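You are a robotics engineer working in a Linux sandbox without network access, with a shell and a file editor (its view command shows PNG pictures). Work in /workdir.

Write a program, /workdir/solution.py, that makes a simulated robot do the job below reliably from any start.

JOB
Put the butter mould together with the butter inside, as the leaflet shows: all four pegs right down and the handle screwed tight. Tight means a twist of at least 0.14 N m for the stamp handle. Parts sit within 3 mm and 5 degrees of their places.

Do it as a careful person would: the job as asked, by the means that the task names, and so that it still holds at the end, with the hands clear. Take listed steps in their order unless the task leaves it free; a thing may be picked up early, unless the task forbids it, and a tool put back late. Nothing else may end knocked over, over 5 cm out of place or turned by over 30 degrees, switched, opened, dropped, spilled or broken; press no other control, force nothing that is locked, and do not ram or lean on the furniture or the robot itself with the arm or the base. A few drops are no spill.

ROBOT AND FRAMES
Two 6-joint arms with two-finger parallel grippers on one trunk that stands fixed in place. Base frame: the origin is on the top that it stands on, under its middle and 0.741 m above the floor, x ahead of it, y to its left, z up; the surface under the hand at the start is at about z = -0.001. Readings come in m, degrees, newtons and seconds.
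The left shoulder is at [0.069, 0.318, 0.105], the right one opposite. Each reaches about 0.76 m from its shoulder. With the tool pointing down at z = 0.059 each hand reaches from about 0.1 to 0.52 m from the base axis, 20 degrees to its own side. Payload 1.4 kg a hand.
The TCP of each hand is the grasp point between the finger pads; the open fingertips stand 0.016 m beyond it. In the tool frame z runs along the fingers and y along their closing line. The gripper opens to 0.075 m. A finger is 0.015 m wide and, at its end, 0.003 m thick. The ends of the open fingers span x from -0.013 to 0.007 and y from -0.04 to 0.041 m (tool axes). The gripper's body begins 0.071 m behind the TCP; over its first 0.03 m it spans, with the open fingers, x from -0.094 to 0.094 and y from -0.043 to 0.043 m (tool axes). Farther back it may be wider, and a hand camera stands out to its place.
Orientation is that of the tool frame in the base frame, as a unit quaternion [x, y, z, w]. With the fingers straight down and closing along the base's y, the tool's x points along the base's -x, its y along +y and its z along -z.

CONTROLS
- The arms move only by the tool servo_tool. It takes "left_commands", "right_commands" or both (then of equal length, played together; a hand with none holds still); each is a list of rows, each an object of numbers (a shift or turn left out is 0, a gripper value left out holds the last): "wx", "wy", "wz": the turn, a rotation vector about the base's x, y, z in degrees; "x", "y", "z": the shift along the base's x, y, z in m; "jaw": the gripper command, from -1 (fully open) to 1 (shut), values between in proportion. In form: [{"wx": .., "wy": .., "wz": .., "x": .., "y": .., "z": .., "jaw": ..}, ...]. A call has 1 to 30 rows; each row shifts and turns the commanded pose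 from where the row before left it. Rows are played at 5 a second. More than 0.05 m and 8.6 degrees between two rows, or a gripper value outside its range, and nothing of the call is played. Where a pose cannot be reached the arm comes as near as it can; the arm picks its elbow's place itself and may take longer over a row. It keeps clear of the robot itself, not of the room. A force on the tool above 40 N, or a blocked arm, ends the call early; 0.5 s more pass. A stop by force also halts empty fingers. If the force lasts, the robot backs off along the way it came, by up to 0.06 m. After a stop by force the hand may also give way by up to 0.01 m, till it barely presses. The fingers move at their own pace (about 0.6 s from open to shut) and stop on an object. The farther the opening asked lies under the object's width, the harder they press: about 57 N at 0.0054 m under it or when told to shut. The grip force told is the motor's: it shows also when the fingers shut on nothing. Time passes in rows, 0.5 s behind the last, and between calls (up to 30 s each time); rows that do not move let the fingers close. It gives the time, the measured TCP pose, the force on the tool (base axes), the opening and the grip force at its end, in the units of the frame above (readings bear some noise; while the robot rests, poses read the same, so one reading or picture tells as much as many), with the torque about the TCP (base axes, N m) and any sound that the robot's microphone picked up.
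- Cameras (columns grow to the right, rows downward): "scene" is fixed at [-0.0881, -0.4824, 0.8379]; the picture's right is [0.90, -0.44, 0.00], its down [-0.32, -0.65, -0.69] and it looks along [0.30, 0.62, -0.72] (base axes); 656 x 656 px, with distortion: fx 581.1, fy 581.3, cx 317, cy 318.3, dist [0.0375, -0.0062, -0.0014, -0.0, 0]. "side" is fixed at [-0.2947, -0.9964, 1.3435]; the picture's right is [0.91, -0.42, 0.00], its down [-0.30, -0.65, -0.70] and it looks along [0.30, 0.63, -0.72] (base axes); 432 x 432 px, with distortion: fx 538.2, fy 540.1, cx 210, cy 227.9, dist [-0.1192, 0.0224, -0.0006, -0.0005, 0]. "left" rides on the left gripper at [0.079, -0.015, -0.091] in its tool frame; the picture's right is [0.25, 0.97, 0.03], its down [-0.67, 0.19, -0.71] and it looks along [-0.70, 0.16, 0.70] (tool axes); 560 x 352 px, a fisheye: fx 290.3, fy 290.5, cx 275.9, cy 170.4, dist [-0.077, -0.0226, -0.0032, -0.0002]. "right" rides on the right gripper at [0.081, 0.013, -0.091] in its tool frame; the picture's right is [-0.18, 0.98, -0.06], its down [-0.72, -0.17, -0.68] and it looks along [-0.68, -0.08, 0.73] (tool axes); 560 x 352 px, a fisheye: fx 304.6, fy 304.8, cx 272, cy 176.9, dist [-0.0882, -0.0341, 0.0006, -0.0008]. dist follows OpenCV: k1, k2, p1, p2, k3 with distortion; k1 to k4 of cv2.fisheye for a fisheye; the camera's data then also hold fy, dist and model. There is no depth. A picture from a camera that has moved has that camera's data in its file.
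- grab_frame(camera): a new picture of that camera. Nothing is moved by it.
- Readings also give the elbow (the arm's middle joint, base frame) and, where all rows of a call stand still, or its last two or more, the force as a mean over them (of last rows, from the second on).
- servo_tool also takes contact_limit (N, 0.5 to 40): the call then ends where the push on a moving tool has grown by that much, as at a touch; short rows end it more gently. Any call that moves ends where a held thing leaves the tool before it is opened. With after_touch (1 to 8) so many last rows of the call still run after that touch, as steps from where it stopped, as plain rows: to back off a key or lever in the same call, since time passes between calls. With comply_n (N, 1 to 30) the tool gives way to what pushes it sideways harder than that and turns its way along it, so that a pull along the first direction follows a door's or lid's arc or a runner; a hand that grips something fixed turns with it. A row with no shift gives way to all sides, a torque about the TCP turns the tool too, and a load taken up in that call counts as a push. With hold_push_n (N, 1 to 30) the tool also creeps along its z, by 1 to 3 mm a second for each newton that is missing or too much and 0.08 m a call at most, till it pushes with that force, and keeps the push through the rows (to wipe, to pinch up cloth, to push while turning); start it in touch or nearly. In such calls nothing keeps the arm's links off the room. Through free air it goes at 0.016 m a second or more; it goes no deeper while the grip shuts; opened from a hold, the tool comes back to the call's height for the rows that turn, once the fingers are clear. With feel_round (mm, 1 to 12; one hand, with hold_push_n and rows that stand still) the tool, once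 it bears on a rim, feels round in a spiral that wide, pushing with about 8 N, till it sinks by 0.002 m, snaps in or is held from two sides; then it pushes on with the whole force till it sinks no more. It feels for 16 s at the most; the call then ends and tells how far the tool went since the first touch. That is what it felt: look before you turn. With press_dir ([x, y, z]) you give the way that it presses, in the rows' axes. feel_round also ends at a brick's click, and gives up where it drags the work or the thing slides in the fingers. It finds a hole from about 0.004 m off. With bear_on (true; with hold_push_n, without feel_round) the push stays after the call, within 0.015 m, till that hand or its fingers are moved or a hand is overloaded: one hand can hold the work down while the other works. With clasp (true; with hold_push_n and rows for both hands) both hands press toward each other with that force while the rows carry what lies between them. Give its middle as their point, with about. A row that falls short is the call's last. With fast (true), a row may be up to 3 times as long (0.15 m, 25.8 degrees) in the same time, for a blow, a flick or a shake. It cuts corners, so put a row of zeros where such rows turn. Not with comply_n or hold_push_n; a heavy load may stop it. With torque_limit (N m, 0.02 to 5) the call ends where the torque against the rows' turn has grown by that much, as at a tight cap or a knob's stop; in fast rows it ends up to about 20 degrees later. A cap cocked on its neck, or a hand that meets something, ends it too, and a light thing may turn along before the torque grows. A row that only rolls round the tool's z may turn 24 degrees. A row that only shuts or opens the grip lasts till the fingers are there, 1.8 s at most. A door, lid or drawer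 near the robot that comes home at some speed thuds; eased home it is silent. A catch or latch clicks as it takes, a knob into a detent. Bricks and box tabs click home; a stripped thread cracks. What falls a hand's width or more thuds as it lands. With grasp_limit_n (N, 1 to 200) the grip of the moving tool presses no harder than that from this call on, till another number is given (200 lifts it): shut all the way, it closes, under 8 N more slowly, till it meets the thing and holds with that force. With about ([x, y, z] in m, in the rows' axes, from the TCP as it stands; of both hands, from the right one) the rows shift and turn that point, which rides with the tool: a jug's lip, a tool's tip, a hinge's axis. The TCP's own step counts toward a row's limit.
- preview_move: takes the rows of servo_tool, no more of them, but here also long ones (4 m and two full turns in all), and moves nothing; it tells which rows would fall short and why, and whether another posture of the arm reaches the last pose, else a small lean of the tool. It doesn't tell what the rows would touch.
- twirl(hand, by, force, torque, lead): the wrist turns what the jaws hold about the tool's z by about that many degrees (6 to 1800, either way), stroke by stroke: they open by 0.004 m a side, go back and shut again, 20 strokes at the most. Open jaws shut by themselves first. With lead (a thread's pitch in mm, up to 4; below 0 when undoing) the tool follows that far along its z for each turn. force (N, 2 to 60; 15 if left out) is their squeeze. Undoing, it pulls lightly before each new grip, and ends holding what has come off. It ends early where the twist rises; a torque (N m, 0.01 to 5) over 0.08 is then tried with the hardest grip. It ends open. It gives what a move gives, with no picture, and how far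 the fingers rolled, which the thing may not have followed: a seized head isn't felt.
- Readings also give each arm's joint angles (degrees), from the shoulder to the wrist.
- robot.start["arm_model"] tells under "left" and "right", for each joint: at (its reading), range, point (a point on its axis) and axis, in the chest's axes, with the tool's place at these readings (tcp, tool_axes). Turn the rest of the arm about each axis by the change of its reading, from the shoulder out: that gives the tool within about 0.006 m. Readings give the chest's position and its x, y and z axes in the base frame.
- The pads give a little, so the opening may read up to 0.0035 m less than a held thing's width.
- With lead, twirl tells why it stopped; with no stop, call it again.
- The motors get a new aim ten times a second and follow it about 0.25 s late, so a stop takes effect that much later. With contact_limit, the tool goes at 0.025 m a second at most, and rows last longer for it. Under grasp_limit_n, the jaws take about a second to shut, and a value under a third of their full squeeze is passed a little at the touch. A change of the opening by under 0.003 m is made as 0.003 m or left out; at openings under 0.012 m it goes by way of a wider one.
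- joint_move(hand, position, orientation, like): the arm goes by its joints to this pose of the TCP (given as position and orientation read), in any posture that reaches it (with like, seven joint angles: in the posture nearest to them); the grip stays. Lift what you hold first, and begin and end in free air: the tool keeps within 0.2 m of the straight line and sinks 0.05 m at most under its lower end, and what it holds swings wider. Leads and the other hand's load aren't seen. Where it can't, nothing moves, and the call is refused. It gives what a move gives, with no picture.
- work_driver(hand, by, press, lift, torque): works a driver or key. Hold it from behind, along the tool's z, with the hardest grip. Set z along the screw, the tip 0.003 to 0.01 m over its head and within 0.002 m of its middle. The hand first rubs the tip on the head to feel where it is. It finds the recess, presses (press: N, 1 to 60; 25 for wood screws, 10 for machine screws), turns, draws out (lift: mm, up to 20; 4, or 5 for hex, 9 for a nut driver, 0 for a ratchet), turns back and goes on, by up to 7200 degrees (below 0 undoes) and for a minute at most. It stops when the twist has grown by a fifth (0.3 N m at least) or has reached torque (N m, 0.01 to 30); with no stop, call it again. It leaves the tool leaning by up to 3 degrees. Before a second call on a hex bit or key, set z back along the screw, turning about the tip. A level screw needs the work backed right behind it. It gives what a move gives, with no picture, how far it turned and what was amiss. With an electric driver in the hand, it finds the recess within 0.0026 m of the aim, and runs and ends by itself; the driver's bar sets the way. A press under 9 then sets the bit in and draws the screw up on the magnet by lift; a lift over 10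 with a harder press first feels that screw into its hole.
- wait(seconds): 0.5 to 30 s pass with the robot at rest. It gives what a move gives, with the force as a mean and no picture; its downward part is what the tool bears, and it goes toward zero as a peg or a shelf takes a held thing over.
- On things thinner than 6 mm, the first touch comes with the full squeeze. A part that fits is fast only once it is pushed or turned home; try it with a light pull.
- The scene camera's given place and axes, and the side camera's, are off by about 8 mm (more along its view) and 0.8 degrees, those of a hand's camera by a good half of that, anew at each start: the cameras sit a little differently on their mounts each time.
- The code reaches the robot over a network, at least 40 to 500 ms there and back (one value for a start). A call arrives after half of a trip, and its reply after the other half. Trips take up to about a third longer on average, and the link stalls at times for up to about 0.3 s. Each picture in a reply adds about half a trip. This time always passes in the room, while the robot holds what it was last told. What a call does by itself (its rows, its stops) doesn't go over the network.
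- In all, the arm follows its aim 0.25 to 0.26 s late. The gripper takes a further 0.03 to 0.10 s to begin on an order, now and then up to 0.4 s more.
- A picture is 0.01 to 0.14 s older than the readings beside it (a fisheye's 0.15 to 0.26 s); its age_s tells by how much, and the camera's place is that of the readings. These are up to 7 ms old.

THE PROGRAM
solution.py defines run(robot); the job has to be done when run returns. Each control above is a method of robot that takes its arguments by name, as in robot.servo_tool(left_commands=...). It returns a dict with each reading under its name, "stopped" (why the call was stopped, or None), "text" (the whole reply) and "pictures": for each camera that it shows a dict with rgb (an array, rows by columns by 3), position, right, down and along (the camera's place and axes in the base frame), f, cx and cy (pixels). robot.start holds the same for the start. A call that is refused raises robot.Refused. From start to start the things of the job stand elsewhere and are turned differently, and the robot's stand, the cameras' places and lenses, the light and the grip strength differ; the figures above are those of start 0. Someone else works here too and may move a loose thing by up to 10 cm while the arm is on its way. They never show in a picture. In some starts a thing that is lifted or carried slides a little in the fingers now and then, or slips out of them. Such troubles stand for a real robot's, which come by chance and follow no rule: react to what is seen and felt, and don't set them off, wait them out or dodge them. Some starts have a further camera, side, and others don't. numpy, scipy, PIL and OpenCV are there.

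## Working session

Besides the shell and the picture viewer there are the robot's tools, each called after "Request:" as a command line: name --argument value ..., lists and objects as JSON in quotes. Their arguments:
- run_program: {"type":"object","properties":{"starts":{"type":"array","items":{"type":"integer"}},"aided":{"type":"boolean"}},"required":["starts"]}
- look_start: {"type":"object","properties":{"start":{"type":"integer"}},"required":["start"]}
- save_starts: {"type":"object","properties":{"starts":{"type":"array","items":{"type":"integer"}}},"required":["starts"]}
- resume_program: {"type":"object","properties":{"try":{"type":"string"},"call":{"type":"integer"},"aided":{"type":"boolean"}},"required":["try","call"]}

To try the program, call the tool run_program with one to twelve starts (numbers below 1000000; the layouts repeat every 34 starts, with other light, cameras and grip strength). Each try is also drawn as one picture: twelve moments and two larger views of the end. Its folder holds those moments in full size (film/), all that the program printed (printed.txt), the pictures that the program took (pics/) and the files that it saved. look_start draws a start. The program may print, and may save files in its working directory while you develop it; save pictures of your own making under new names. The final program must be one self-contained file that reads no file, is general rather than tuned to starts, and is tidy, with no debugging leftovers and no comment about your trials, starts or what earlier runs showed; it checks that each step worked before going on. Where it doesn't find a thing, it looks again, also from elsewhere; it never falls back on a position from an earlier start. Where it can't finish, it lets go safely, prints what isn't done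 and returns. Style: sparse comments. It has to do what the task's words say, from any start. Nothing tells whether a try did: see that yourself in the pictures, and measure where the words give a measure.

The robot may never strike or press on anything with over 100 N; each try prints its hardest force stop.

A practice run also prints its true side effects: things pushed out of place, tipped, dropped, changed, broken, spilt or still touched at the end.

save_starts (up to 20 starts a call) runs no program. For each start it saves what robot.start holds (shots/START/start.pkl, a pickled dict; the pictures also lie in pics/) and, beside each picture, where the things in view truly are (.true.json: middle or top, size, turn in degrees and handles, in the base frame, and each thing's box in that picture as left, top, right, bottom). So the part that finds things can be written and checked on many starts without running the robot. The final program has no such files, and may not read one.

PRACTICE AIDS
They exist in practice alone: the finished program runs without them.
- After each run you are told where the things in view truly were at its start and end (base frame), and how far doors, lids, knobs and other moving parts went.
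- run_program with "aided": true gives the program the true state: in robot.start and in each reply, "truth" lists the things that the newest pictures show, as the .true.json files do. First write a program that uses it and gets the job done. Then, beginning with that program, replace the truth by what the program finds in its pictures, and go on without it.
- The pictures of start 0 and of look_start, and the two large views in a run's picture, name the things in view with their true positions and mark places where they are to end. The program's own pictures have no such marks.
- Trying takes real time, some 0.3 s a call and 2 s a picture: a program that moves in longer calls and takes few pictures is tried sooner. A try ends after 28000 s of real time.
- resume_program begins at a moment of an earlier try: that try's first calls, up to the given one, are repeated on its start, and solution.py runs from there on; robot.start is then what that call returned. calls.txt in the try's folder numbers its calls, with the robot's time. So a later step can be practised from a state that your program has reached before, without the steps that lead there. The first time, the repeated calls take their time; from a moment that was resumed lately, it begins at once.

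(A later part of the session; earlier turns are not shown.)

```bash
cd /workdir && cat src/e_arm.py
```

```text
# ---------------------------------------------------------------- one arm

LAG = np.array([0.4, 0.95, 0.9, 0.75, 0.75, 0.65])  # a moving joint trails its command by this much
BREAKAWAY = np.array([0.5, 1.0, 1.0, 0.85, 0.8, 0.6])
PLAY = np.array([0.17, 0.06, 0.02, 0.02, 0.05, 0.04])
MOST_LEAD = np.array([1, 1, 1, 5, 5, 2])
STIFFNESS = np.array([80, 80, 80, 10, 10, 10]) * RAD
TUCKED = np.array([0, -14, -14, -8, 0, 0.0])
REST = np.array([0, 25.4, -16.3, -8.4, 0, 0])  # the posture in which the position reads true

# An arm's errors by row: joint zeros, sag per N m, sine and cosine terms, foot, tool, reading at rest.
ERROR_MEAN = np.array([[0, 0, 0, 0, 0, 0], [0, 0.03, 0.02, 0.23, 0.05, 0], [0, 0, 0, 0, 0, 0], [0, 0, 0, 0, 0, 0],
                       [0, 0, 5, 0, -0.5, 0], [0, 0, 0, 0, 0, 0], [0, 0, -5, 0, 0, 0]])
ERROR_SPREAD = np.array([[1, 1.5, 1.5, 4, 4, 4], [0, 0.05, 0.05, 0.15, 0.15, 0], [0.7] * 6, [0.7] * 6,
                         [2, 2, 6, 0.5, 0.6, 0], [0.6, 0.6, 0.6, 0.2, 0.2, 0.2], [2, 2, 6, 0, 0, 0]])

# Balls (x, y, z, radius) that cover a finger, the rest of the hand, and the links by their number.
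FINGER_BALLS = np.array([(2.5, 1, 12, 3), (-5.5, 1.5, 10, 3), (1, 2.5, 2, 4.5), (-12, 3, 2, 4), (0, 4, -11, 5.5),
                         (-21, 4, -7, 4.5), (-30, 6, -17, 6), (-3, 8, -30, 9), (-41, 9, -31, 9), (-55, 13, -48, 12),
                         (-85, 13, -60, 12), (-6, 13, -56, 12), (-30, 13, -52, 12)])
HAND_BALLS = np.array([(x, y, -84, 25) for x in (-18, -70) for y in (-40, 0, 40)]
                      + [(-44, 0, -115, 36), (-44, 0, -160, 38), (10, 0, -118, 14), (45, 0, -110, 16)])
LINK_BALLS = [(3, (68, 0, 0), 46), (3, (0, 0, 74), 48), (2, (-70, 0, 0), 42), (2, (-140, 0, 0), 42),
              (2, (-200, 0, -10), 50), (1, (0, 0, 0), 52), (1, (0, 0, -70), 42), (1, (0, 0, -130), 36),
              (1, (0, 0, -190), 40), (0, (0, 0, 0), 48), (0, (-20, 0, -60), 48)]


class Trouble(Exception):
    pass


class Lost(Trouble):
    def __init__(self, thing):
        super().__init__(f"the {thing.kind} is not where it was")
        self.thing = thing


def upward(tool):
    """The steepest way along the pads."""
    return unit(Z - tool[..., :3, 1] * tool[..., 2:3, 1])


def lifted(tool, by):
    tool = tool.copy()
    tool[..., :3, 3] += by * upward(tool)
    return tool


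def true_pose(hand, errors, q):
    zero, sag, sine, cosine, foot, tool, _ = errors
    q = q + zero + sag * weight_torques(hand, q) + sine * np.sin(q * RAD) + cosine * (np.cos(q * RAD) - 1)
    return pose(FOOT[hand]) @ twist(foot) @ pose(-FOOT[hand]) @ forward(hand, q) @ twist(tool)


def reading_shift(hand, errors):
    return (true_pose(hand, errors, REST) - forward(hand, REST))[:3, 3] + errors[6, :3]


class Arm:
    """Poses are in the base frame, shifted so that the table's top is at z = 0."""

    def __init__(self, robot, hand):
        self.robot, self.hand = robot, hand
        self.outward = 1 if hand == "left" else -1
        self.parking = TUCKED + (65 * self.outward, 0, 0, 0, 0, 0)
        self.errors = ERROR_MEAN
        self.slack = pose()  # what the latest picture adds to the model
        self.way = np.zeros(6)  # where each joint stands in its play
        self.doubt = np.full(6, 0.1)  # variance of the command as it is known here
        self.shy = 5.0  # how far it keeps from the robot's body
        self.load = self.grip_width = 0.0
        self.held = self.mount = None
        self.blind = 0  # how many pictures in a row have not shown what is held
        self.note(robot.start)
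        self.command = self.read

    def note(self, reply):
        self.reply = reply
        position, orientation, width = [reply[f"{self.hand}_{name}"] for name in ("position", "orientation", "width")]
        self.read = pose(np.multiply(position, 1000), Rotation.from_quat(orientation).as_matrix())
        self.width, self.torque = width * 1000, reply[f"{self.hand}_torque"][2]
        self.squeeze = reply[f"{self.hand}_grasp_force"]
        self.shift = reading_shift(self.hand, self.errors)
        self.motors = self.angles(self.read)

    def angles(self, read):
        return inverse(self.hand, pose(-self.shift) @ read)

    @property
    def q(self):
        return self.motors - PLAY * self.way

    def place(self, q):
        return self.slack @ true_pose(self.hand, self.errors, q)

    def world(self):
        return self.place(self.q)

    def solve(self, T):
        zero = self.errors[0]
        q = inverse(self.hand, T) - zero
        for _ in range(3):
            q = inverse(self.hand, T @ np.linalg.inv(self.place(q)) @ forward(self.hand, q + zero)) - zero
        return q

    def reading(self, q):
        return pose(self.shift) @ forward(self.hand, q)

    def spare(self, q):
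        """How far the joints are from their ends. The controller checks them for the pose as read, too."""
        both = np.array([q, inverse(self.hand, self.reading(q))])
        return np.minimum(both - LOW, HIGH - both).min(0)

    def bounded(self, q):
        ends = LOW - (1, 1, 4, 1, 1, 1), HIGH + 1
        return self.angles(forward(self.hand, inverse(self.hand, self.reading(np.clip(q, *ends))).clip(*ends)))

    def reach(self, T):
        """Like solve, but leans the tool outward or draws it inward where the wrist or the elbow is at its end."""
        T, tip = T.copy(), self.held.T[:3, 3] if self.held else PAD
        q = self.solve(T)
        pinned = ((q[..., 1:2] + 30) / 12).clip(0, 1)  # close to the foot, the tip cannot keep its place
        for _ in range(12):
            elbow, wrist = (0.5 - self.spare(q)[..., 2:4]).clip(0, 20).T
            if max(elbow.max(), wrist.max()) < 0.3:
                break
            swing, before = spin(Z, q[..., 0]), T[..., :3, :3] @ tip
            T[..., :3, :3] = swing @ spin(Y, -0.6 * wrist) @ spin(Z, -q[..., 0]) @ T[..., :3, :3]
            T[..., :3, 3] += pinned * (before - T[..., :3, :3] @ tip) + swing[..., 0] * (elbow * np.sign(q[..., 2]))[..., None]
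            q = self.solve(T)
        return q

    def jacobian(self, tip):
        """Motion of a point of the tool for one degree of each joint."""
        places, axes, _ = joint_lines(self.hand, self.q + self.errors[0])
        return np.vstack([np.cross(axes, apply(self.world(), tip) - places).T * RAD, axes.T])

    def strain(self, force):
        """How far the command has to lead the joints for the tool to exert a force."""
        return force @ self.jacobian(PAD)[:3] / RAD / 1000 / STIFFNESS

    def balls(self, q, width):
        fingers = [(FINGER_BALLS + (0, width / 2, 0, 0)) * (1, side, 1, 1) for side in SIGNS]
        local = np.vstack(fingers + [HAND_BALLS, np.r_[apply(self.mount, -8 * Z), 20]])
        tool = self.place(q)
        links = skeleton(self.hand, q + self.errors[0])
        centres = [local[:, :3] @ tool[:, :3, :3].swapaxes(1, 2) + tool[:, None, :3, 3]]
        centres += [(links[:, i, :3] @ np.r_[at, 1])[:, None] for i, at, _ in LINK_BALLS]
        return np.concatenate(centres, 1), np.r_[local[:, 3], [r for *_, r in LINK_BALLS]]

    def own_room(self, q, centres, radii):
        """How far the arm's balls are from the stand and from its own links. The controller also shuns the feet."""
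        hand = slice(0, -len(LINK_BALLS))
        links = norm(centres[:, hand, None] - centres[:, None, -5:]) - radii[hand, None] - radii[-5:]
        stand = STAND.distance(centres[:, :-2]) - radii[:-2]
        feet = norm(self.reading(q)[:, None, :3, 3] - list(FOOT.values())) - 102
        return np.min([links.min((1, 2)), stand.min(1), feet.min(1)], 0) - self.shy

    def cargo(self):
        return apply(self.held.T, self.held.shape.outposts) if self.held else None

    def calibrate(self, sightings, board, spread):
        """Fits the errors to tool poses seen from the board. Returns the board's pose and their misfits."""
        reads, ways, seen, weights = [np.array(a) for a in zip(*sightings)]

        def unpack(x):
            return ERROR_MEAN + ERROR_SPREAD * x[3:].reshape(-1, 6), board @ flat(*x[:2] * spread, 0, x[2] * spread / 5)

        def misfit(x):
            errors, placed = unpack(x)
            q = inverse(self.hand, pose(-reading_shift(self.hand, errors)) @ reads) - PLAY * ways
            D = np.linalg.inv(placed @ seen) @ true_pose(self.hand, errors, q)
            return np.r_[np.einsum("nij,nj->ni", weights, np.c_[D[:, :3, 3], rotvec(D[:, :3, :3])]).ravel(), x]

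        result = least_squares(misfit, np.zeros(3 + ERROR_MEAN.size), method="lm", ftol=1e-3)
        self.errors, board = unpack(result.x)
        self.slack = pose()
        self.note(self.reply)
        return board, norm(result.fun[:6 * len(reads)].reshape(-1, 6))

    def servo(self, rows, **options):
        before = self.motors
        self.note(self.robot.servo_tool(**{f"{self.hand}_commands": rows}, **options))
        self.way = (self.way + (self.motors - before) / 0.17).clip(-1, 1)
        done = not self.reply["stopped"] and "short" not in self.reply["text"]
        if "robot's body" in self.reply["text"]:
            self.shy += np.clip(self.own_room(self.q[None], *self.balls(self.q[None], self.width))[0] + 4, 0, 20)
        if not done:
            self.command, self.doubt = self.read, np.full(6, 0.1 if self.reply["stopped"] else 4.0)
            if not self.reply["stopped"]:
                self.reset()
        if self.held and (self.width < self.grip_width / 2 or self.squeeze < 1):
            raise Lost(self.let_go())
        return done

    def reset(self):
        """A row that fell short leaves the command unknown. A move by the joints sets it anew."""
        with contextlib.suppress(self.robot.Refused):
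            place = {name: self.reply[f"{self.hand}_{name}"] for name in ("position", "orientation")}
            self.note(self.robot.joint_move(hand=self.hand, **place))
            self.doubt = np.full(6, 0.3)

    def play(self, joints, **options):
        """Commands these joint angles, a row each. Tells whether all were played."""
        rows, poses = [], [self.command]
        for T in self.reading(self.bounded(joints)):
            step = np.r_[T[:3, 3] - poses[-1][:3, 3], rotvec(T[:3, :3] @ poses[-1][:3, :3].T)]
            count = int(max(norm(step[:3]) / 48, norm(step[3:]) / 8.4)) + 1
            step /= count
            for rest in range(count - 1, -1, -1):
                rows.append(dict(zip(("x", "y", "z", "wx", "wy", "wz"), np.r_[step[:3] / 1000, step[3:]].tolist())))
                poses.append(pose(T[:3, 3] - rest * step[:3], rot(-rest * step[3:]) @ T[:3, :3]))
        for row in range(0, len(rows), 30):
            self.command = poses[min(row + 30, len(rows))]
            if not self.servo(rows[row:row + 30], **options):
                return False
        return True

    def follow(self, path, pace=30.0, free=True, urge=0.0, **options):
        """Moves through joint angles at pace mm a row, leading each joint by its friction."""
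        if self.spare(np.array(path)).min() < -12:
            raise Trouble("the arm does not reach there")
        corners = np.vstack([self.q, path])
        tools = forward(self.hand, corners)
        steps = []
        for a, b, A, B in zip(corners, corners[1:], tools, tools[1:]):
            d = offset(A, B)
            count = int(max(norm(d[:3]), 4.2 * norm(d[3:]), 4.2 * abs(b - a).max()) / pace) + 1
            steps += list(np.linspace(a, b, count + 1)[1:])
        anchor, lead, run, joints = corners[0], np.zeros(6), np.zeros(6), []
        for q in self.bounded(steps):
            moved = (q - anchor) * (abs(q - anchor) > 0.12)
            run = np.where(moved * run < 0, 0, run) + moved
            anchor, lead = anchor + moved, np.sign(run) * (LAG + PLAY)
            joints += [q + lead] if joints else [corners[0] + lead, q + lead]
        carry = self.strain(Z * self.load)
        if not self.play(np.array(joints + joints[-1:]) + carry + urge, **options):
            return False
        self.way = np.where(abs(run) > 0.8, np.sign(run), self.way)
        if free and self.q[2] > -40:
            most = 0.4 + 2 * np.sqrt(self.doubt)
            surplus = (self.angles(self.command) - self.motors - np.sign(run) * LAG - carry).clip(-most, most)
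            gain = self.doubt / (self.doubt + 0.06) * (abs(run) > 1.1 + most)
            self.command = self.reading(self.angles(self.command) - gain * surplus)
            self.doubt = self.doubt * (1 - gain) + 0.001
            self.surplus = surplus * (gain > 0)  #DEV
        return True

    def line(self, goal, pace=6.0, free=True):
        start = self.world()
        d = offset(start, goal)
        shares = np.linspace(0, 1, int(max(norm(d[:3]), 3 * norm(d[3:])) / pace * 1.1) + 2)[1:]
        return self.follow(self.reach(np.array([start @ twist(d * s) for s in shares])), 1.5 * pace, free)

    def push(self, goal, pace, patience):
        """Works toward a pose in touch with things. Joints that fall behind are led farther."""
        start, urge = self.world(), np.zeros(6)
        d, way = offset(start, goal), unit((goal - start)[:3, 3])
        for share in np.linspace(0, 1, int(norm(d[:3]) / pace) + 2)[1:]:
            aim = start @ twist(d * share)
            q = self.solve(aim)
            for _ in range(patience):
                if not self.follow([q], 3, False, urge):
                    return False
                urge = (urge + 0.8 * (q - self.q) * (abs(q - self.q) > 0.3)).clip(-MOST_LEAD, MOST_LEAD)
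                log("  push", self.miss(aim, PAD), urge, self.reply[self.hand + "_force"])  #DEV
                if (aim - self.world())[:3, 3] @ way < 2.2:
                    break
            else:
                return False
        return True

    def dip(self, tip, depth):
        """The turn of the shoulder that lowers a point of the tool. One joint alone moves it smoothly."""
        return np.eye(6)[1] * depth / -self.jacobian(tip)[2, 1]

    def step(self, change, urge=0.0):
        """Turns some joints by a little. The others are left unstrained, so that their friction holds them."""
        way = np.sign(change)
        aim = np.where(way != 0, self.q + change + way * (BREAKAWAY + PLAY), self.motors)
        aim = aim + self.strain(Z * self.load) + urge
        return self.play(np.array([(self.angles(self.command) + aim) / 2, aim, aim, aim]))

    def relax(self):
        self.step(np.zeros(6))

    def miss(self, goal, tip):
        T = self.world()
        return np.r_[apply(goal, tip) - apply(T, tip), rotvec(goal[:3, :3] @ T[:3, :3].T)]

    def settle(self, goal, tolerance, tip=(0, 0, 0), axes=np.eye(3), tries=8):
        """Brings a point of the tool within a tolerance along and about some axes, moving as few joints as will do."""
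        scale = np.kron(np.eye(2), axes.T) / np.asarray(tolerance, float)[:, None]
        urge = np.zeros(6)
        for _ in range(tries):
            miss, J = scale @ self.miss(goal, tip), scale @ self.jacobian(tip)
            if abs(miss).max() < 1:
                return True
            options, spare = [], self.spare(self.q).clip(0)
            ends = np.where(self.q < (LOW + HIGH) / 2, (-spare, HIGH - self.q), (LOW - self.q, spare))
            for chosen in list(itertools.product((0, 1), repeat=6))[1:]:
                A = J * chosen
                change = np.linalg.solve(A.T @ A + 0.02 * np.eye(6), A.T @ miss)
                change = change.clip(*ends) * chosen
                options.append((norm(miss - A @ change) ** 2 + 0.15 ** 2 * (A * A).sum(), change))
            before, change = self.q, min(options, key=first)[1]
            if not self.step(change, urge):
                break
            short = before + change - self.q
            urge = (urge + 0.5 * short * (abs(short) > 0.25)).clip(-0.7, 0.7)
        return abs(scale @ self.miss(goal, tip)).max() < 1

    def open(self, width=75.0, rows=2, **options):
        self.servo([{"jaw": float(np.clip(1 - width / 37.5, -1, 1))}] * rows, **options)

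    def grip(self, force=200, width=0.0):
        self.open(width, 4, grasp_limit_n=force)
        self.grip_width = self.width

    def grip_softly(self, width):
        """The opening bounds the squeeze, since the force limit may be passed at the touch."""
        wide = min(self.width, width + 12)
        for under in (1.1, 1.4, 1.7, 1.9, 2.1, 2.4, 3, 4):
            self.open(wide)
            self.grip(3.5, width - under)
            log("soft", self.width, self.squeeze)  #DEV
            if self.squeeze > 3.4:
                return

    def let_go(self):
        part, self.held, self.load, self.blind = self.held, None, 0.0, 0
        if part and part.parent is self:
            part.rest(None, part.world())
        return part
```

```bash
cd /workdir && cat src/i_survey.py
```

```text
# ---------------------------------------------------------------- looking round

TABLE = np.array([(x, y) for x in range(50, 810, 150) for y in range(-750, 760, 150)])
GROUND = np.mgrid[-200:900:12, -900:900:12, 0:1].T[0]
HAUNTS = np.array([(x, y, 15) for x in range(60, 620, 180) for y in range(-630, 640, 180)])
YAWS = {"leaflet": range(0, 360, 12), "board": range(0, 180, 10), "rack": range(0, 360, 10), "jar": [0],
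        "peg holder": range(0, 180, 10), "handle": range(0, 360, 20), "peg": range(0, 360, 15)}
FIXED, RAW, TUNED = (5, 0.5), (8, 3), (1.5, 0.4)  # how far off a camera's pose may be
WIDE, NARROW = (18, 10, 5, 3), (8, 4, 3)
IN_HAND = np.array([1.2, 0.4, 0.8, 0.7, 2, 0.7])

# The poses in which a part rests on a level face.
RESTS = {
    "long side": [pose()],
    "end piece": [pose()],
    "peg": [pose(Z * 7) @ turn(Y * 90) @ pose(-Z * 34)],
    "butter": [pose()],
    "stamp": [pose()],
    "handle": [pose(Z * 16.2) @ turn(Y * 85) @ pose(-Z * 25), pose()],
}


def slides(*ranges):
    """Moves of a part between the pads: sideways, downward, and tipping."""
    return np.array([pose(PAD + (x, 0, z), rot(Y * tilt)) @ pose(-PAD) for x, z, tilt in itertools.product(*ranges)])


# The slides that are tried where less than a share of a held part's outline is seen.
PLATE_SLIDES = [(0.83, slides(range(-16, 17, 8), range(-7, 15, 7), range(-36, 37, 12)))]
SLIDES = [(0.6, slides((0, -5, 5), (0, 6), (0, -12, 12))), (0.42, slides((0, -5, 5), (0, 6), (-24, 24, -36, 36)))]


def tumbles(part, height):
    """The ways in which a part may have come to lie or lean on something so high, as turns about its middle."""
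    if part.kind in ("peg", "handle"):
        angles = [(0, pitch, yaw) for pitch in range(0, 181, 22)
                  for yaw in np.linspace(0, 360, int(1 + 26 * np.sin(pitch * RAD)), endpoint=False)]
    else:
        angles = itertools.product(range(0, 360 if part.kind == "stamp" else 180, 30), (0, -20, 20, -50, 50, 90), range(0, 180, 12))
    corners = part.shape.points - part.shape.centre
    return [pose(Z * (height - (corners @ R[2]).min() - part.shape.centre[2]), R) for R in attitudes(angles)]


def toppled(shape, T):
    """The pose turned about the middle, so that the face under the middle lies level."""
    planes, centre = Solid(shape.points).planes, apply(T, shape.centre)
    face = T[:3, :3] @ planes[(planes[:, :3] @ T[2, :3] / (planes @ np.r_[shape.centre, 1])).argmax(), :3]
    return pose(centre, rot(unit(np.cross(Z, face)) * angle(face, -Z))) @ pose(-centre) @ T


def assemblage(kind):
    """A thing as it rests on the table, with what it holds."""
    root = Thing(kind, pose())
    if kind == "rack":
        return [root] + [Thing(plate, pose((0, y, 10)), root, (4, 0.6, 0.3, 2, 0.3, 0.7)) for plate, y, _ in SLOTS]
    if kind == "peg holder":
        return [root] + [Thing("peg", pose((x, 0, 6)), root, (0.7, 0.7, 0.3, 1.2, 1.2, 0)) for x in (-69, -23, 23, 69)]
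    return [root]


def strays(family):
    """The ways in which one plate may stand elsewhere in the rack: in its slot, or in a gap beside it."""
    return [{plate: pose((0, at, 10))} for plate, (_, y, _) in zip(family[1:], SLOTS) for at in (y - 26, y, y + 26)
            if family[0].kind == "rack" and abs(at) < 80 and abs(at - plate.T[1, 3]) > 13]


def around(point):
    return point[:2] + np.array(list(itertools.product((-65, 65), repeat=2)))


def leeway(root, shift, yaw):
    """A loose part may lie on something. What was found level stays so, but close views tell the butter's tilt."""
    give = min(shift, 3) * (root.kind in RESTS)
    tilt = give * (abs(root.T[2, :3]).max() < 0.9999 or root.kind == "butter" and shift < 10)
    return shift, shift, give, tilt, tilt, yaw


class Lookout(Scene):
    def __init__(self, robot):
        super().__init__(robot)
        self.tuned = []
        self.board = None
        balls = [arm.balls(arm.q[None], arm.width) for arm in self.arms]
        rings = [ring(r + 20, 0) + c for centres, radii in balls for c, r in zip(centres[0], radii)]
        self.ground = np.vstack(rings + [ring(125, 0) + foot for foot in FOOT.values()])[:, :2]

    def doubt(self, view):
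        return FIXED if not view.arm else TUNED if view.arm in self.tuned else RAW

    def make_way(self, arm):
        if not self.other(arm).held:
            self.park(self.other(arm))

    def note_table(self, view):
        """Widens the known part of the table by what a view shows. Beyond it there may be a wall."""
        share, inside = view.picture.sample(paint_shares(view)["table"].astype(np.float32), apply(inv(view.eye()), GROUND))
        seen = inside & (share > 0.7) & (unit(view.eye()[:3, 3] - GROUND)[..., 2] > 0.3)
        self.ground = np.vstack([self.ground, GROUND[cv2.erode(seen.astype(np.uint8), np.ones((3, 3))) > 0, :2]])
        self.walls = ConvexHull(self.ground).equations
        return view

    def sweep(self):
        """Pictures of the whole table, from high above it and from the fixed cameras."""
        def roomy(q):
            return self.clearance(arm, q[None], 75)[0] > 10

        views = []
        for camera, data in self.robot.start["pictures"].items():
            self.note_table(View(data, self.arms, next((a for a in self.arms if a.hand == camera), None)))
        for arm in self.arms:
            arm.parking = TUCKED + arm.q * (1, 0, 0, 0, 0, 1)
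            arm.follow([arm.parking])
            self.note_table(self.view(arm.hand))
        for arm in self.arms:
            for swing, width in ((-65, 75), (-25, 8), (15, 75), (55, 30)):
                postures = TUCKED + arm.outward * np.array([(swing - less, 0, 0, 0, 30, -90) for less in (0, 15, 30)])
                for q in list(filter(roomy, postures))[:1]:
                    arm.open(width)
                    self.travel(arm, q)
                    views.append(self.note_table(self.view(arm.hand)))
            arm.open()
            arm.parking = next(filter(roomy, TUCKED + np.outer(range(65, -11, -15), np.eye(6)[0]) * arm.outward), arm.parking)
            log("parking", arm.parking, len(views))  #DEV
            self.park(arm)
        return views + [self.note_table(self.view(camera)) for camera in self.robot.start["pictures"] if camera not in HANDS]

    def fit_mount(self, arm, views):
        """Corrects the hand camera's place by where it sees the fingers."""
        def tools(mount, reaches):
            for view in views:
                nodes = gripper(Node(None, inv(mount), spread=(4, 0.2)), view.width, traced=True)
                fit(view.picture, nodes, reaches)
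                yield nodes[2].support + nodes[3].support, nodes[0]

        best = max(tools(arm.mount, (30, 20, 10, 5, 3)), key=first)[1].T
        shifts = [offset(best, tool.T) for _, tool in tools(inv(best), (5, 3, 3))]
        arm.mount = inv(best @ twist(np.median(shifts, 0)))

    def face(self, point, near, slant=0):
        """Turns a hand's camera on a point from a new place, the line of sight changed by slant. Gives the arm, or None."""
        def sameness(q):
            before, after = (arm.place(np.array([arm.q, q])) @ arm.mount)[:, :3, 3] - point
            return abs(angle(before, after) - slant) + angle(after, Z) / 4 if slant else abs(norm(q - arm.q) - 40)

        for arm in sorted(self.tuned or self.arms, key=lambda a: (not a.held, norm(FOOT[a.hand] - point))):
            self.make_way(arm)
            if not arm.held and arm.width < 70:
                arm.open()
            for q in sorted(self.viewpoints(arm, point, near, 12 + 3 * slant), key=sameness):
                if self.route(arm, q, 40) is not None:
                    self.travel(arm, q, 40)
                    return arm
        return None

    def glimpse(self, point, near, slant=0):
        arm = self.face(point, near, slant)
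        return [self.view(arm.hand)] if arm else []

    def find(self, views, family, spots, least, yaws=None):
        """Moves the family to where the views show it best. Tells whether they do."""
        root, others = family[0], [t for t in self.things if t not in family]
        before, leads = root.T, []
        turns = [turn(Z * yaw) for yaw in yaws or YAWS.get(root.kind, range(0, 180, 12))]
        for view, root.T in itertools.product(views, RESTS.get(root.kind, [before])):
            leads += [(score, move @ root.T, view) for score, move in proposals(view, family, others, spots, turns)[:3]]
        best = None
        top = (0, 0)  #DEV
        for score, root.T, view in sorted(leads, key=first, reverse=True)[:12]:
            for stray in [{}] + strays(family):
                spreads = {**dict.fromkeys(family), **dict.fromkeys(stray, (6, 3, 0, 0, 0, 1)), root: leeway(root, 15, 8)}
                match = Match(view, others + family, spreads, self.doubt(view), (14, 8, 5, 3), stray)
                total = score + match.support(*family) - 0.05 * len(stray)
                top = max(top, (score, total - score), key=sum)  #DEV
                if total > least:
                    least, best, strayed = total, match, stray
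        root.T = before
        if best:
            best.accept()
            for plate in strayed:
                plate.rest(root, plate.T, (4, 1.5, 0.3, 1, 0.3, 1.5))
        log("find", root.kind, bool(best), "%.2f+%.2f" % top, root.centre(), best and best.view.arm and best.view.arm.hand, error(root), [round(t.T[1, 3]) for t in family[1:] if t.kind in PLATES] or "")  #DEV
        return best is not None

    def confirm(self, family, yaws=None):
        """Tells whether a closer view shows the family at the same place."""
        root = family[0]
        for _ in range(2):
            before = root.centre()
            views = self.glimpse(before, 190 + root.shape.radius)
            if self.find(views, family, [before[:2]], 1.2, yaws) and norm(root.centre() - before) < 35:
                return True
        return False

    def hunt(self, family, points, yaws=None):
        """Looks at one point after the other until the family is found."""
        return any(self.find(self.glimpse(point, 250 + family[0].shape.radius), family, around(point), 1.2, yaws)
                   and self.confirm(family, yaws) for point in points)

    def align(self, view, others):
        """Corrects a view by the things that it shows, and marks where it has none of their edges."""
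        spreads = {t: t.spread if t.parent else leeway(t, 1.5, 0.6) for t in others if t.kind not in ("leaflet", "jar")}
        match = Match(view, others, spreads, TUNED, NARROW)
        view.slack = match.tool() @ inv(view.unslacked())
        view.strange = np.ones(view.picture.rgb.shape[:2], np.float32)
        for node in filter(lambda node: node.shape, match.shapes):
            u, v = view.picture.project(trace(view.picture, node, match.shapes, 1.0)[0])[0].round().astype(int).T
            view.strange[v, u] = 0
        view.strange = cv2.erode(view.strange, np.ones((3, 3)))

    def grounded(self, part, T, view):
        """The pose moved along the line of sight until the part touches something."""
        depths = np.arange(-60, 31)
        shifts = np.outer(depths, unit(apply(T, part.shape.centre) - view.eye()[:3, 3]))
        gaps = self.distance(apply(T, part.shape.outposts) + shifts[:, None], [part]).min(1)
        return pose(shifts[(abs(gaps) + abs(depths) / 6).argmin()]) @ T

    def leads(self, view, part, point):
        """The likeliest poses of a fallen part near a point, not all of them at one place."""
        def ray(T):
            return unit(apply(T, part.shape.centre) - view.eye()[:3, 3])

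        others, leads, found = [t for t in self.things if t is not part], [], []
        for spots, height in ((around(point), 8), ([self.board.centre()[:2]], 84)):
            if norm(spots[0] - point[:2]) < 200:
                found += proposals(view, [Thing(part.kind, pose())], others, spots, tumbles(part, height), view.strange)
        for _, T in sorted(found, key=first, reverse=True)[:300]:
            if len(leads) < 24 and sum(norm(ray(T) - ray(lead)) < 0.1 for lead in leads) < 10:
                leads.append(self.grounded(part, T, view))
        return leads

    def weigh(self, views, part, T, lying=False):
        """Fits a guess at a part's pose to one view after the other. Gives its merit, how many views show it, and the pose."""
        if lying:
            T = self.grounded(part, toppled(part.shape, T), views[0])
        scatter, matches = np.diag(np.square(level(12, 12, 0.01 if lying else 12))), []
        least = scatter / 150
        for view, reaches in [(view, (12, 6, 3)) for view in views] + [(view, (4, 3)) for view in views]:
            matches.append(Match(view, self.things, {part: scatter}, (2.5, 0.4), reaches, {part: T}))
            T, pivot = matches[-1].pose(part), matches[-1].nodes[part].parent
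            axes = np.kron(np.eye(2), pivot.T[:3, :3])
            scatter = axes @ pivot.scatter @ axes.T + least
        matches = matches[len(views):]
        counts = np.array([match.nodes[part].count for match in matches])
        merit = counts @ [match.merit(part) for match in matches] / (counts.sum() + 4) + 0.06 * lying
        afloat = abs(self.distance(apply(T, part.shape.outposts), [part]).min()) * (norm(offset(part.origin, T)[:5]) > 6)
        return merit - np.clip(afloat - 4, 0, 5) / 50, sum(match.support(part) > 0.5 for match in matches), T

    def recover(self, part, point):
        """Tells whether two views agree on a loose part near a point, however it lies."""
        views, guesses = [], [part.origin]
        for near in (260, 190, 190, 220):
            views = self.glimpse(point, near + part.shape.radius, 35) + views[:1]
            if not views:
                break
            self.align(views[0], [t for t in self.things if t is not part])
            fits = sorted((self.weigh(views, part, T) for T in guesses + self.leads(views[0], part, point)), key=first)
            merit, shown, T = max(fits + [self.weigh(views, part, T, True) for *_, T in fits[-4:]], key=first)
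            point, guesses = apply(T, part.shape.centre), [part.origin, T]
            log("recover", part.kind, "%.2f" % merit, shown, point, round(angle(T[:3, 2], Z)), error(Thing(part.kind, T)))  #DEV
            if merit < 0.6:
                break
            if merit > 0.72 and shown == 2:
                part.rest(None, T)
                return True
        return False

    def seek(self, root):
        """Finds a thing again that was moved or has fallen."""
        last = root.centre() * (1, 1, 0) + Z * 20
        points = [last] * 3 + sorted(HAUNTS, key=lambda point: norm(point - last))
        if root.kind in RESTS:
            found = any(self.recover(root, point) for point in points[1:10] + points)
        else:
            found = self.hunt(self.family(root), points, range(-40, 41, 8))
        if not found:
            raise Trouble(f"the {root.kind} is not to be found")

    def discover(self, views, kind):
        family = assemblage(kind)
        if not (self.find(views, family, TABLE, 1.15) and self.confirm(family) or self.hunt(family, sorted(HAUNTS, key=norm) * 2)):
            raise Trouble(f"the {kind} is not to be found")
        self.things += family
        return family[0]

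    def sight_board(self, arm, reaches):
        """The readings, the tool's pose as seen from the board, and its weights. None if the board is not seen."""
        view, board = self.view(arm.hand), self.board
        match = Match(view, self.things, {board: None}, (12, 4), reaches)
        if match.support(board) < 0.65:
            if not self.find([view], [board], around(board.centre()), 1.35, range(-40, 41, 8)):
                return None
            match = Match(view, self.things, {board: None}, (12, 4), (6, 3))
        scatter = match.slack.scatter + np.diag([0.4] * 3 + [0.15] * 3) ** 2
        return view.read, view.way, inv(board.T) @ match.tool(), np.linalg.inv(np.linalg.cholesky(scatter))

    def tune(self, arm):
        """Learns the arm's errors from views of the board. Two odd views in a row mean that the board was moved."""
        board, known = self.board, self.board.T
        self.make_way(arm)
        postures = self.viewpoints(arm, board.centre(), 235, 300)
        postures = postures[np.argsort(-postures[:, 1])[:max((postures[:, 1] > -32).sum(), 60)]]
        sightings, used, odd = [], [], 0
        for _ in range(min(28, len(postures))):
            apart = norm((postures[:, None] - (used or [np.median(postures, 0)])) / (1, 1, 1, 1, 1, 2.5)).min(1)
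            used.append(postures[apart.argmax() if used else apart.argmin()])
            path, before = self.route(arm, used[-1], 50), board.centre()
            if path is None or not arm.follow(path):
                continue
            sighting = self.sight_board(arm, (40, 25, 12, 6, 3, 3)[min(len(sightings), 2):])
            if not sighting:
                continue
            sightings = sightings * bool(norm(board.centre() - before) < 15) + [sighting]
            placed, misfits = arm.calibrate(sightings, board.T, 25)
            log("tune", arm.hand, misfits, placed[:3, 3], arm.errors[0])  #DEV
            odd = (odd + 1) * (misfits[-1] >= max(misfits.max(), 5))
            if misfits.max() > 5 and len(sightings) > 1:
                del sightings[misfits.argmax()]
                if odd == 2:
                    sightings, odd = [sighting], 0
                placed, _ = arm.calibrate(sightings, board.T, 25)
            board.T = placed
            if len(sightings) == 8:
                break
        if len(sightings) > 5:
            if self.tuned and norm(offset(known, board.T)) < 14:
                board.T, _ = arm.calibrate(sightings, known, 0.5)
            self.tuned.append(arm)

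    def survey(self):
        views = self.sweep()
        for arm in self.arms:
            self.fit_mount(arm, [view for view in views if view.arm is arm])
        for kind in ("leaflet", "jar", "tile"):
            family = assemblage(kind)
            self.things += family * self.find(views, family, TABLE, 1.25)
        behind = next((t.T[:2, 1] for t in self.things if t.kind == "leaflet"), X[:2])  # the leaflet has its back to the wall
        self.walls = self.walls[self.walls[:, :2] @ behind > 0.7]
        self.board = self.discover(views, "board")
        for arm in sorted(self.arms, key=lambda a: norm(FOOT[a.hand] - self.board.centre())):
            self.tune(arm)
        if not self.tuned:
            raise Trouble("no hand sees the board well enough")
        for thing in self.things[:-1]:
            self.find(views, [thing], [thing.centre()[:2]], 1.25)
        for kind in ("rack", "peg holder", "butter", "stamp", "handle"):
            self.discover(views, kind)
        self.unknown = 0

    def look(self, arm, root, wide=False, loose=()):
        """Updates a thing, what stands on it and what the hand holds from a new picture."""
        view, family, held = self.view(arm.hand), self.family(root), arm.held
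        spreads = {t: t.spread for t in family + self.family(held)}
        if root:
            spreads[root] = leeway(root, 6, 3) if wide else leeway(root, 1.5, 0.6)
        spreads.update(loose)
        match = Match(view, self.things, spreads, TUNED, WIDE if wide else NARROW)
        log("look", "%.2f" % match.support(*family), "slack", offset(pose(), match.slack.T), *["| %s %.2f/%d %s" % (t.kind, match.support(t), match.nodes[t].count, offset(t.T, match.pose(t))) for t in spreads if t is root or t is held or t in loose])  #DEV
        if root and match.support(*family) < 0.5:
            raise Lost(root)
        match.accept()
        arm.slack = view.slack
        if held:
            for enough, moves in PLATE_SLIDES if held.kind in PLATES else SLIDES:
                margin = 0.07 if held.kind in PLATES else 0.17 + 5 / (match.nodes[held].count + 5)
                self.refit(match, held, moves @ held.T, IN_HAND * (3, 1, 4, 1, 3, 1), enough, margin)
            arm.blind = (arm.blind + 1) * (match.support(held) < 0.42)
            if arm.blind:
                raise Lost(held)
        return match

    def refit(self, match, part, guesses, spread, enough, margin):
        """Unless a match shows enough of a part, moves the part to a guess that the picture shows clearly better."""
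        if match.support(part) < enough:
            best = max((Match(match.view, self.things, {part: spread}, None, (12, 6, 3), {part: T}) for T in guesses),
                       key=lambda other: other.support(part))
            log("slide? %s %.2f -> %.2f" % (part.kind, match.support(part), best.support(part)), offset(part.T, best.pose(part)), "TAKEN" * int(best.support(part) > max(match.support(part) + margin, 0.55)))  #DEV
            if best.support(part) > max(match.support(part) + margin, 0.55):
                part.rest(part.parent, best.pose(part), 1.5 * np.array(part.spread))
                match.nodes[part] = best.nodes[part]
```

```bash
cd /workdir && ls -d runs/033* ; cat dv.sh sum.sh sm.sh; sh dv.sh 033_start326 330 900 170 'look |push |slide|settled|CREEP' | head -90
```

```text
runs/033_start318
runs/033_start319
runs/033_start320
runs/033_start321
runs/033_start322
runs/033_start323
runs/033_start324
runs/033_start325
runs/033_start326
runs/033_start327
runs/033_start328
runs/033_start345
# dv.sh RUN from to [width]
awk -v a=$2 -v b=$3 '{n=substr($1,2)+0; if(n>=a&&n<=b) print}' runs/$1/dev.txt | grep -vE "${5:-  push|CHECKPOINT}|N.\] None" | sed -E 's/ +/ /g; s/\[ /[/g; s/ \]/]/g; s/ [0-9]+s p/ p/' | cut -c1-${4:-200}
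for d in runs/$1; do echo "${d#runs/} $(grep VERDICT $d/dev.txt | sed -E 's/.*VERDICT//; s/(side|piece|peg|block|stamp|handle) //g')"; grep -E "TROUBLE|LOST|thud|MEET|NUDGE|RESULT.*False|TAKEN|Traceback|passed its|leant|struck" $d/dev.txt | sed -E 's/ +/ /g; s/ [0-9]+s p[0-9]+ m[0-9]+//; s/SAYS servo_tool//' | cut -c1-${2:-52} | tr '\n' ';' | cut -c1-${3:-600}; echo; done | grep -v '^$'
for d in runs/$1; do echo "== $d"; grep -E "TROUBLE|DROP|LOST|SAYS|NOWAY|MEET|VERDICT|RESULT.*False|TAKEN|NUDGE|Traceback|END" $d/dev.txt | sed -E 's/ +/ /g; s/VERDICT//' | cut -c1-${2:-170} | awk -v n=${3:-14} '{a[NR]=$0} END{for(i=1;i<=NR;i++) if(i<=n||i>NR-2) print a[i]; if(NR>n+2) print "...",NR}'; done
[335 p88 m1611] part 0.83/124 err [-2. 1.4 -1.8]
[337 p89 m1612] part 0.85/140 err [-1.5 1.4 -1.9]
[341 p89 m1612] gripped 11.5 54.1 [-0.5 0.2 0.9 0.1 -0.3 0.3]
[345 p89 m1612] CHECKPOINT held
[349 p90 m1613] pushed [-0.3 -0.2 3.3 -0.1 0.3 -0.]
[353 p90 m1613] CHECKPOINT end piece
[353 p90 m1613] PLAN end piece left tilt -0 cost 4.7 direct
[357 p91 m1614] part 0.91/82 
[359 p92 m1615] part 0.94/104 
[363 p92 m1615] gripped 11.5 54.1 [-0.5 -0.1 -0.6 -0.5 -0. -0.1]
[364 p92 m1615] CHECKPOINT held
[371 p94 m1617] felt 0.0 [42.1 -1.9 4. 3.8 0.6 -0.7] true [102.7 -3.1 56.] t176 err [-0.7 1. -0.]
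[379 p96 m1619] pecked [28.1 -0.9 0.4 -0.4 -0.2 -0.5] [0. 0.3 0.3] [-1.1, 2.5, -0.8] true [87.2 1.6 55.] t179 err [-1.8 2.3 2.5]
[383 p96 m1619] pushed [0.8 -0.8 0.7 -0.2 0.7 -0.3]
[388 p97 m1620] RESULT end piece True 0.85/84 [0.3 -0.4 -0.1 -0.3 -0.3 -0.1] true [61.2 0.3 52.] t180 err [0.1 0.6 -0.]
[390 p98 m1621] CHECKPOINT end piece
[390 p98 m1621] PLAN end piece left tilt -0 cost 0.0 direct
[392 p99 m1622] part 0.82/102 err [-0.9 1.6 -0.1]
[394 p100 m1623] part 0.87/108 err [-0.8 2. -0.1]
[398 p100 m1623] gripped 11.5 53.7 [1.5 -0.3 -0.7 -0.4 0. 0.1]
[398 p100 m1623] CHECKPOINT held
[400 p100 m1623] pushed [-0. -0.4 0.5 0.3 0.1 -0.]
[405 p101 m1624] RESULT end piece True 0.79/109 [-1.8 -2. 0.5 0.2 0.1 -0.] true [-63.2 -0.5 52.] t0 err [-0.5 1.6 -0.6]
[407 p102 m1643] CHECKPOINT peg
[407 p102 m1643] PLAN peg right tilt 10 cost 1.9 direct
[411 p103 m1644] part 0.89/32 err [-1. 2.2 -0.1]
[413 p104 m1645] part 0.90/36 err [-1.1 2.1 -0.]
[416 p104 m1645] gripped 12.6 54.3 [-0.9 -0.2 -0.7 -0.4 -0.9 0.1]
[417 p104 m1645] CHECKPOINT held
[436 p108 m1649] pecked [0.4 0.3 22. 1.1 2.2 3.9] [-0.3 0.6 0.] [-0.8, -3.2, -1.3] true [-76.2 -35.8 90.] t3 err [-1.8 1.3 -0.]
[439 p108 m1649] pushed [0.5 -0.7 0.2 -0. -0.2 -0.4]
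[444 p109 m1650] RESULT peg True 0.86/33 [0.9 -0.3 0.3 -0.4 -0.6 -0.] true [-77.2 -35.9 68.] t0 err [-1.3 0.9 -0.3]
[444 p109 m1650] CHECKPOINT peg
[444 p109 m1650] PLAN peg right tilt 10 cost 2.7 direct
[446 p110 m1651] part 0.89/32 err [-1.6 2.4 -0.1]
[448 p111 m1652] part 0.90/36 err [-1.6 2.2 -0.1]
[451 p111 m1652] gripped 12.3 53.7 [1.7 -0.3 0.9 -0. 0.3 0.]
[452 p111 m1652] CHECKPOINT held
[466 p115 m1674] pecked [0.7 -0.1 22.7 -0.5 1.4 -2.9] [-0.1 -0.4 0.] [-1.3, -4.8, -2.2] true [-76.5 36.5 91.] t3 err [-1.7 0.7 0.3]
[469 p115 m1674] pushed [0.9 -0. 0.2 -0. -0.2 -0.3]
[474 p116 m1675] RESULT peg True 0.87/34 [0.5 -1. 0.3 -0.6 -0.5 0.] true [-77.5 36.4 68.] t0 err [-1.1 1.3 -0.3]
[474 p116 m1675] CHECKPOINT peg
[474 p116 m1675] PLAN peg left tilt -0 cost 0.8 direct
[478 p117 m1676] part 0.87/26 err [-1.7 1.8 -0.]
[480 p118 m1677] part 0.89/32 err [-1.7 2.3 -0.]
[488 p118 m1677] gripped 12.6 53.9 [-0.1 -0.4 -1.8 0.2 -0.6 0.2]
[489 p118 m1677] CHECKPOINT held
[507 p122 m1681] pecked [-1.1 0.8 22.6 3.7 -0.7 3.5] [0.3 1.8 0.] [-1.3, 1.7, -0.6] true [73.6 -37.7 91.] t4 err [0.8 -0. 0.5]
[510 p122 m1681] pushed [-0.3 -0.2 -0.1 -0.2 0.2 0.1]
[515 p123 m1682] RESULT peg True 0.79/29 [-0.7 -0.1 0.1 -0.4 0.5 -0.] true [75.4 -35.6 68.] t0 err [0.4 1. -0.1]
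[515 p123 m1682] CHECKPOINT peg
[515 p123 m1682] PLAN peg right tilt -50 cost 71.5 [289.4 -13. 7.]
[519 p124 m1683] part 0.84/21 err [-0.5 2.7 -0.]
[521 p125 m1684] part 0.85/23 err [-1. 2.9 -0.]
[526 p125 m1684] gripped 12.3 53.8 [-0.4 -0.4 0.2 0.3 0.2 -0.4]
[527 p125 m1684] CHECKPOINT held
[532 p126 m1685] pushed [2.2 4.1 3.5 0.6 -0.4 -0.1]
[536 p126 m1685] CHECKPOINT peg
[536 p126 m1685] PLAN peg right tilt -50 cost 71.2 [289.4 -13. 7.]
[538 p127 m1686] part 0.86/39 err [-0.5 2.4 -2.3]
[540 p128 m1687] part 0.80/31 err [-0.5 2.7 -2.5]
[548 p128 m1687] gripped 12.3 54.3 [1.2 -1.1 -0.4 -0.1 -0.5 -0.1]
[549 p128 m1687] CHECKPOINT held
[553 p129 m1688] pushed [1.7 0.9 2. -0.4 -0.2 -0.1]
[557 p129 m1688] CHECKPOINT peg
[557 p129 m1688] PLAN peg right tilt -50 cost 71.3 [289.4 -13. 7.]
[559 p130 m1689] part 0.85/37 err [0.3 2.8 -1.9]
[561 p131 m1690] part 0.76/25 err [0.4 2.6 -2.3]
[564 p131 m1690] gripped 12.6 53.9 [1.7 -0.1 -1.1 -0.2 0.4 -0.3]
[565 p131 m1690] CHECKPOINT held
[569 p132 m1691] pushed [2.7 2.6 3.1 0.5 -0.9 -0.3]
[573 p132 m1691] CHECKPOINT peg
[573 p132 m1691] PLAN peg right tilt -50 cost 71.2 [289.4 -13. 7.]
[575 p133 m1692] part 0.83/38 err [0.3 3. -1.8]
[577 p134 m1693] part 0.83/31 err [0.5 3.1 -2.3]
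[581 p134 m1693] gripped 12.3 54.2 [1.8 -2.1 -1.1 0.2 0.1 0.3]
[582 p134 m1693] CHECKPOINT held
[586 p135 m1694] pushed [3. -0.2 2.8 0.3 -0.2 -0.4]
[590 p135 m1694] CHECKPOINT peg
[590 p135 m1694] PLAN peg right tilt -50 cost 71.2 [289.4 -13. 7.]
[592 p136 m1695] part 0.83/32 err [-0.4 2.8 -1.7]
[594 p137 m1696] part 0.81/23 err [-0.3 2.6 -2.]
[602 p137 m1696] gripped 12.6 54.5 [3.3 -2. -1.5 1.2 -0. -0.2]
[603 p137 m1696] CHECKPOINT held
[607 p138 m1697] pushed [3.3 4. 3.3 0.9 -0.6 -0.2]
[611 p138 m1697] CHECKPOINT peg
[611 p138 m1697] PLAN peg right tilt -50 cost 71.2 [289.4 -13. 7.]
[613 p139 m1698] part 0.84/39 err [-0.2 3.5 -2.2]
[615 p140 m1699] part 0.88/37 err [0.3 3.3 -1.6]
[623 p140 m1699] gripped 12.3 54.3 [2.2 -0.7 0.8 0.3 -0.1 -0.2]
```

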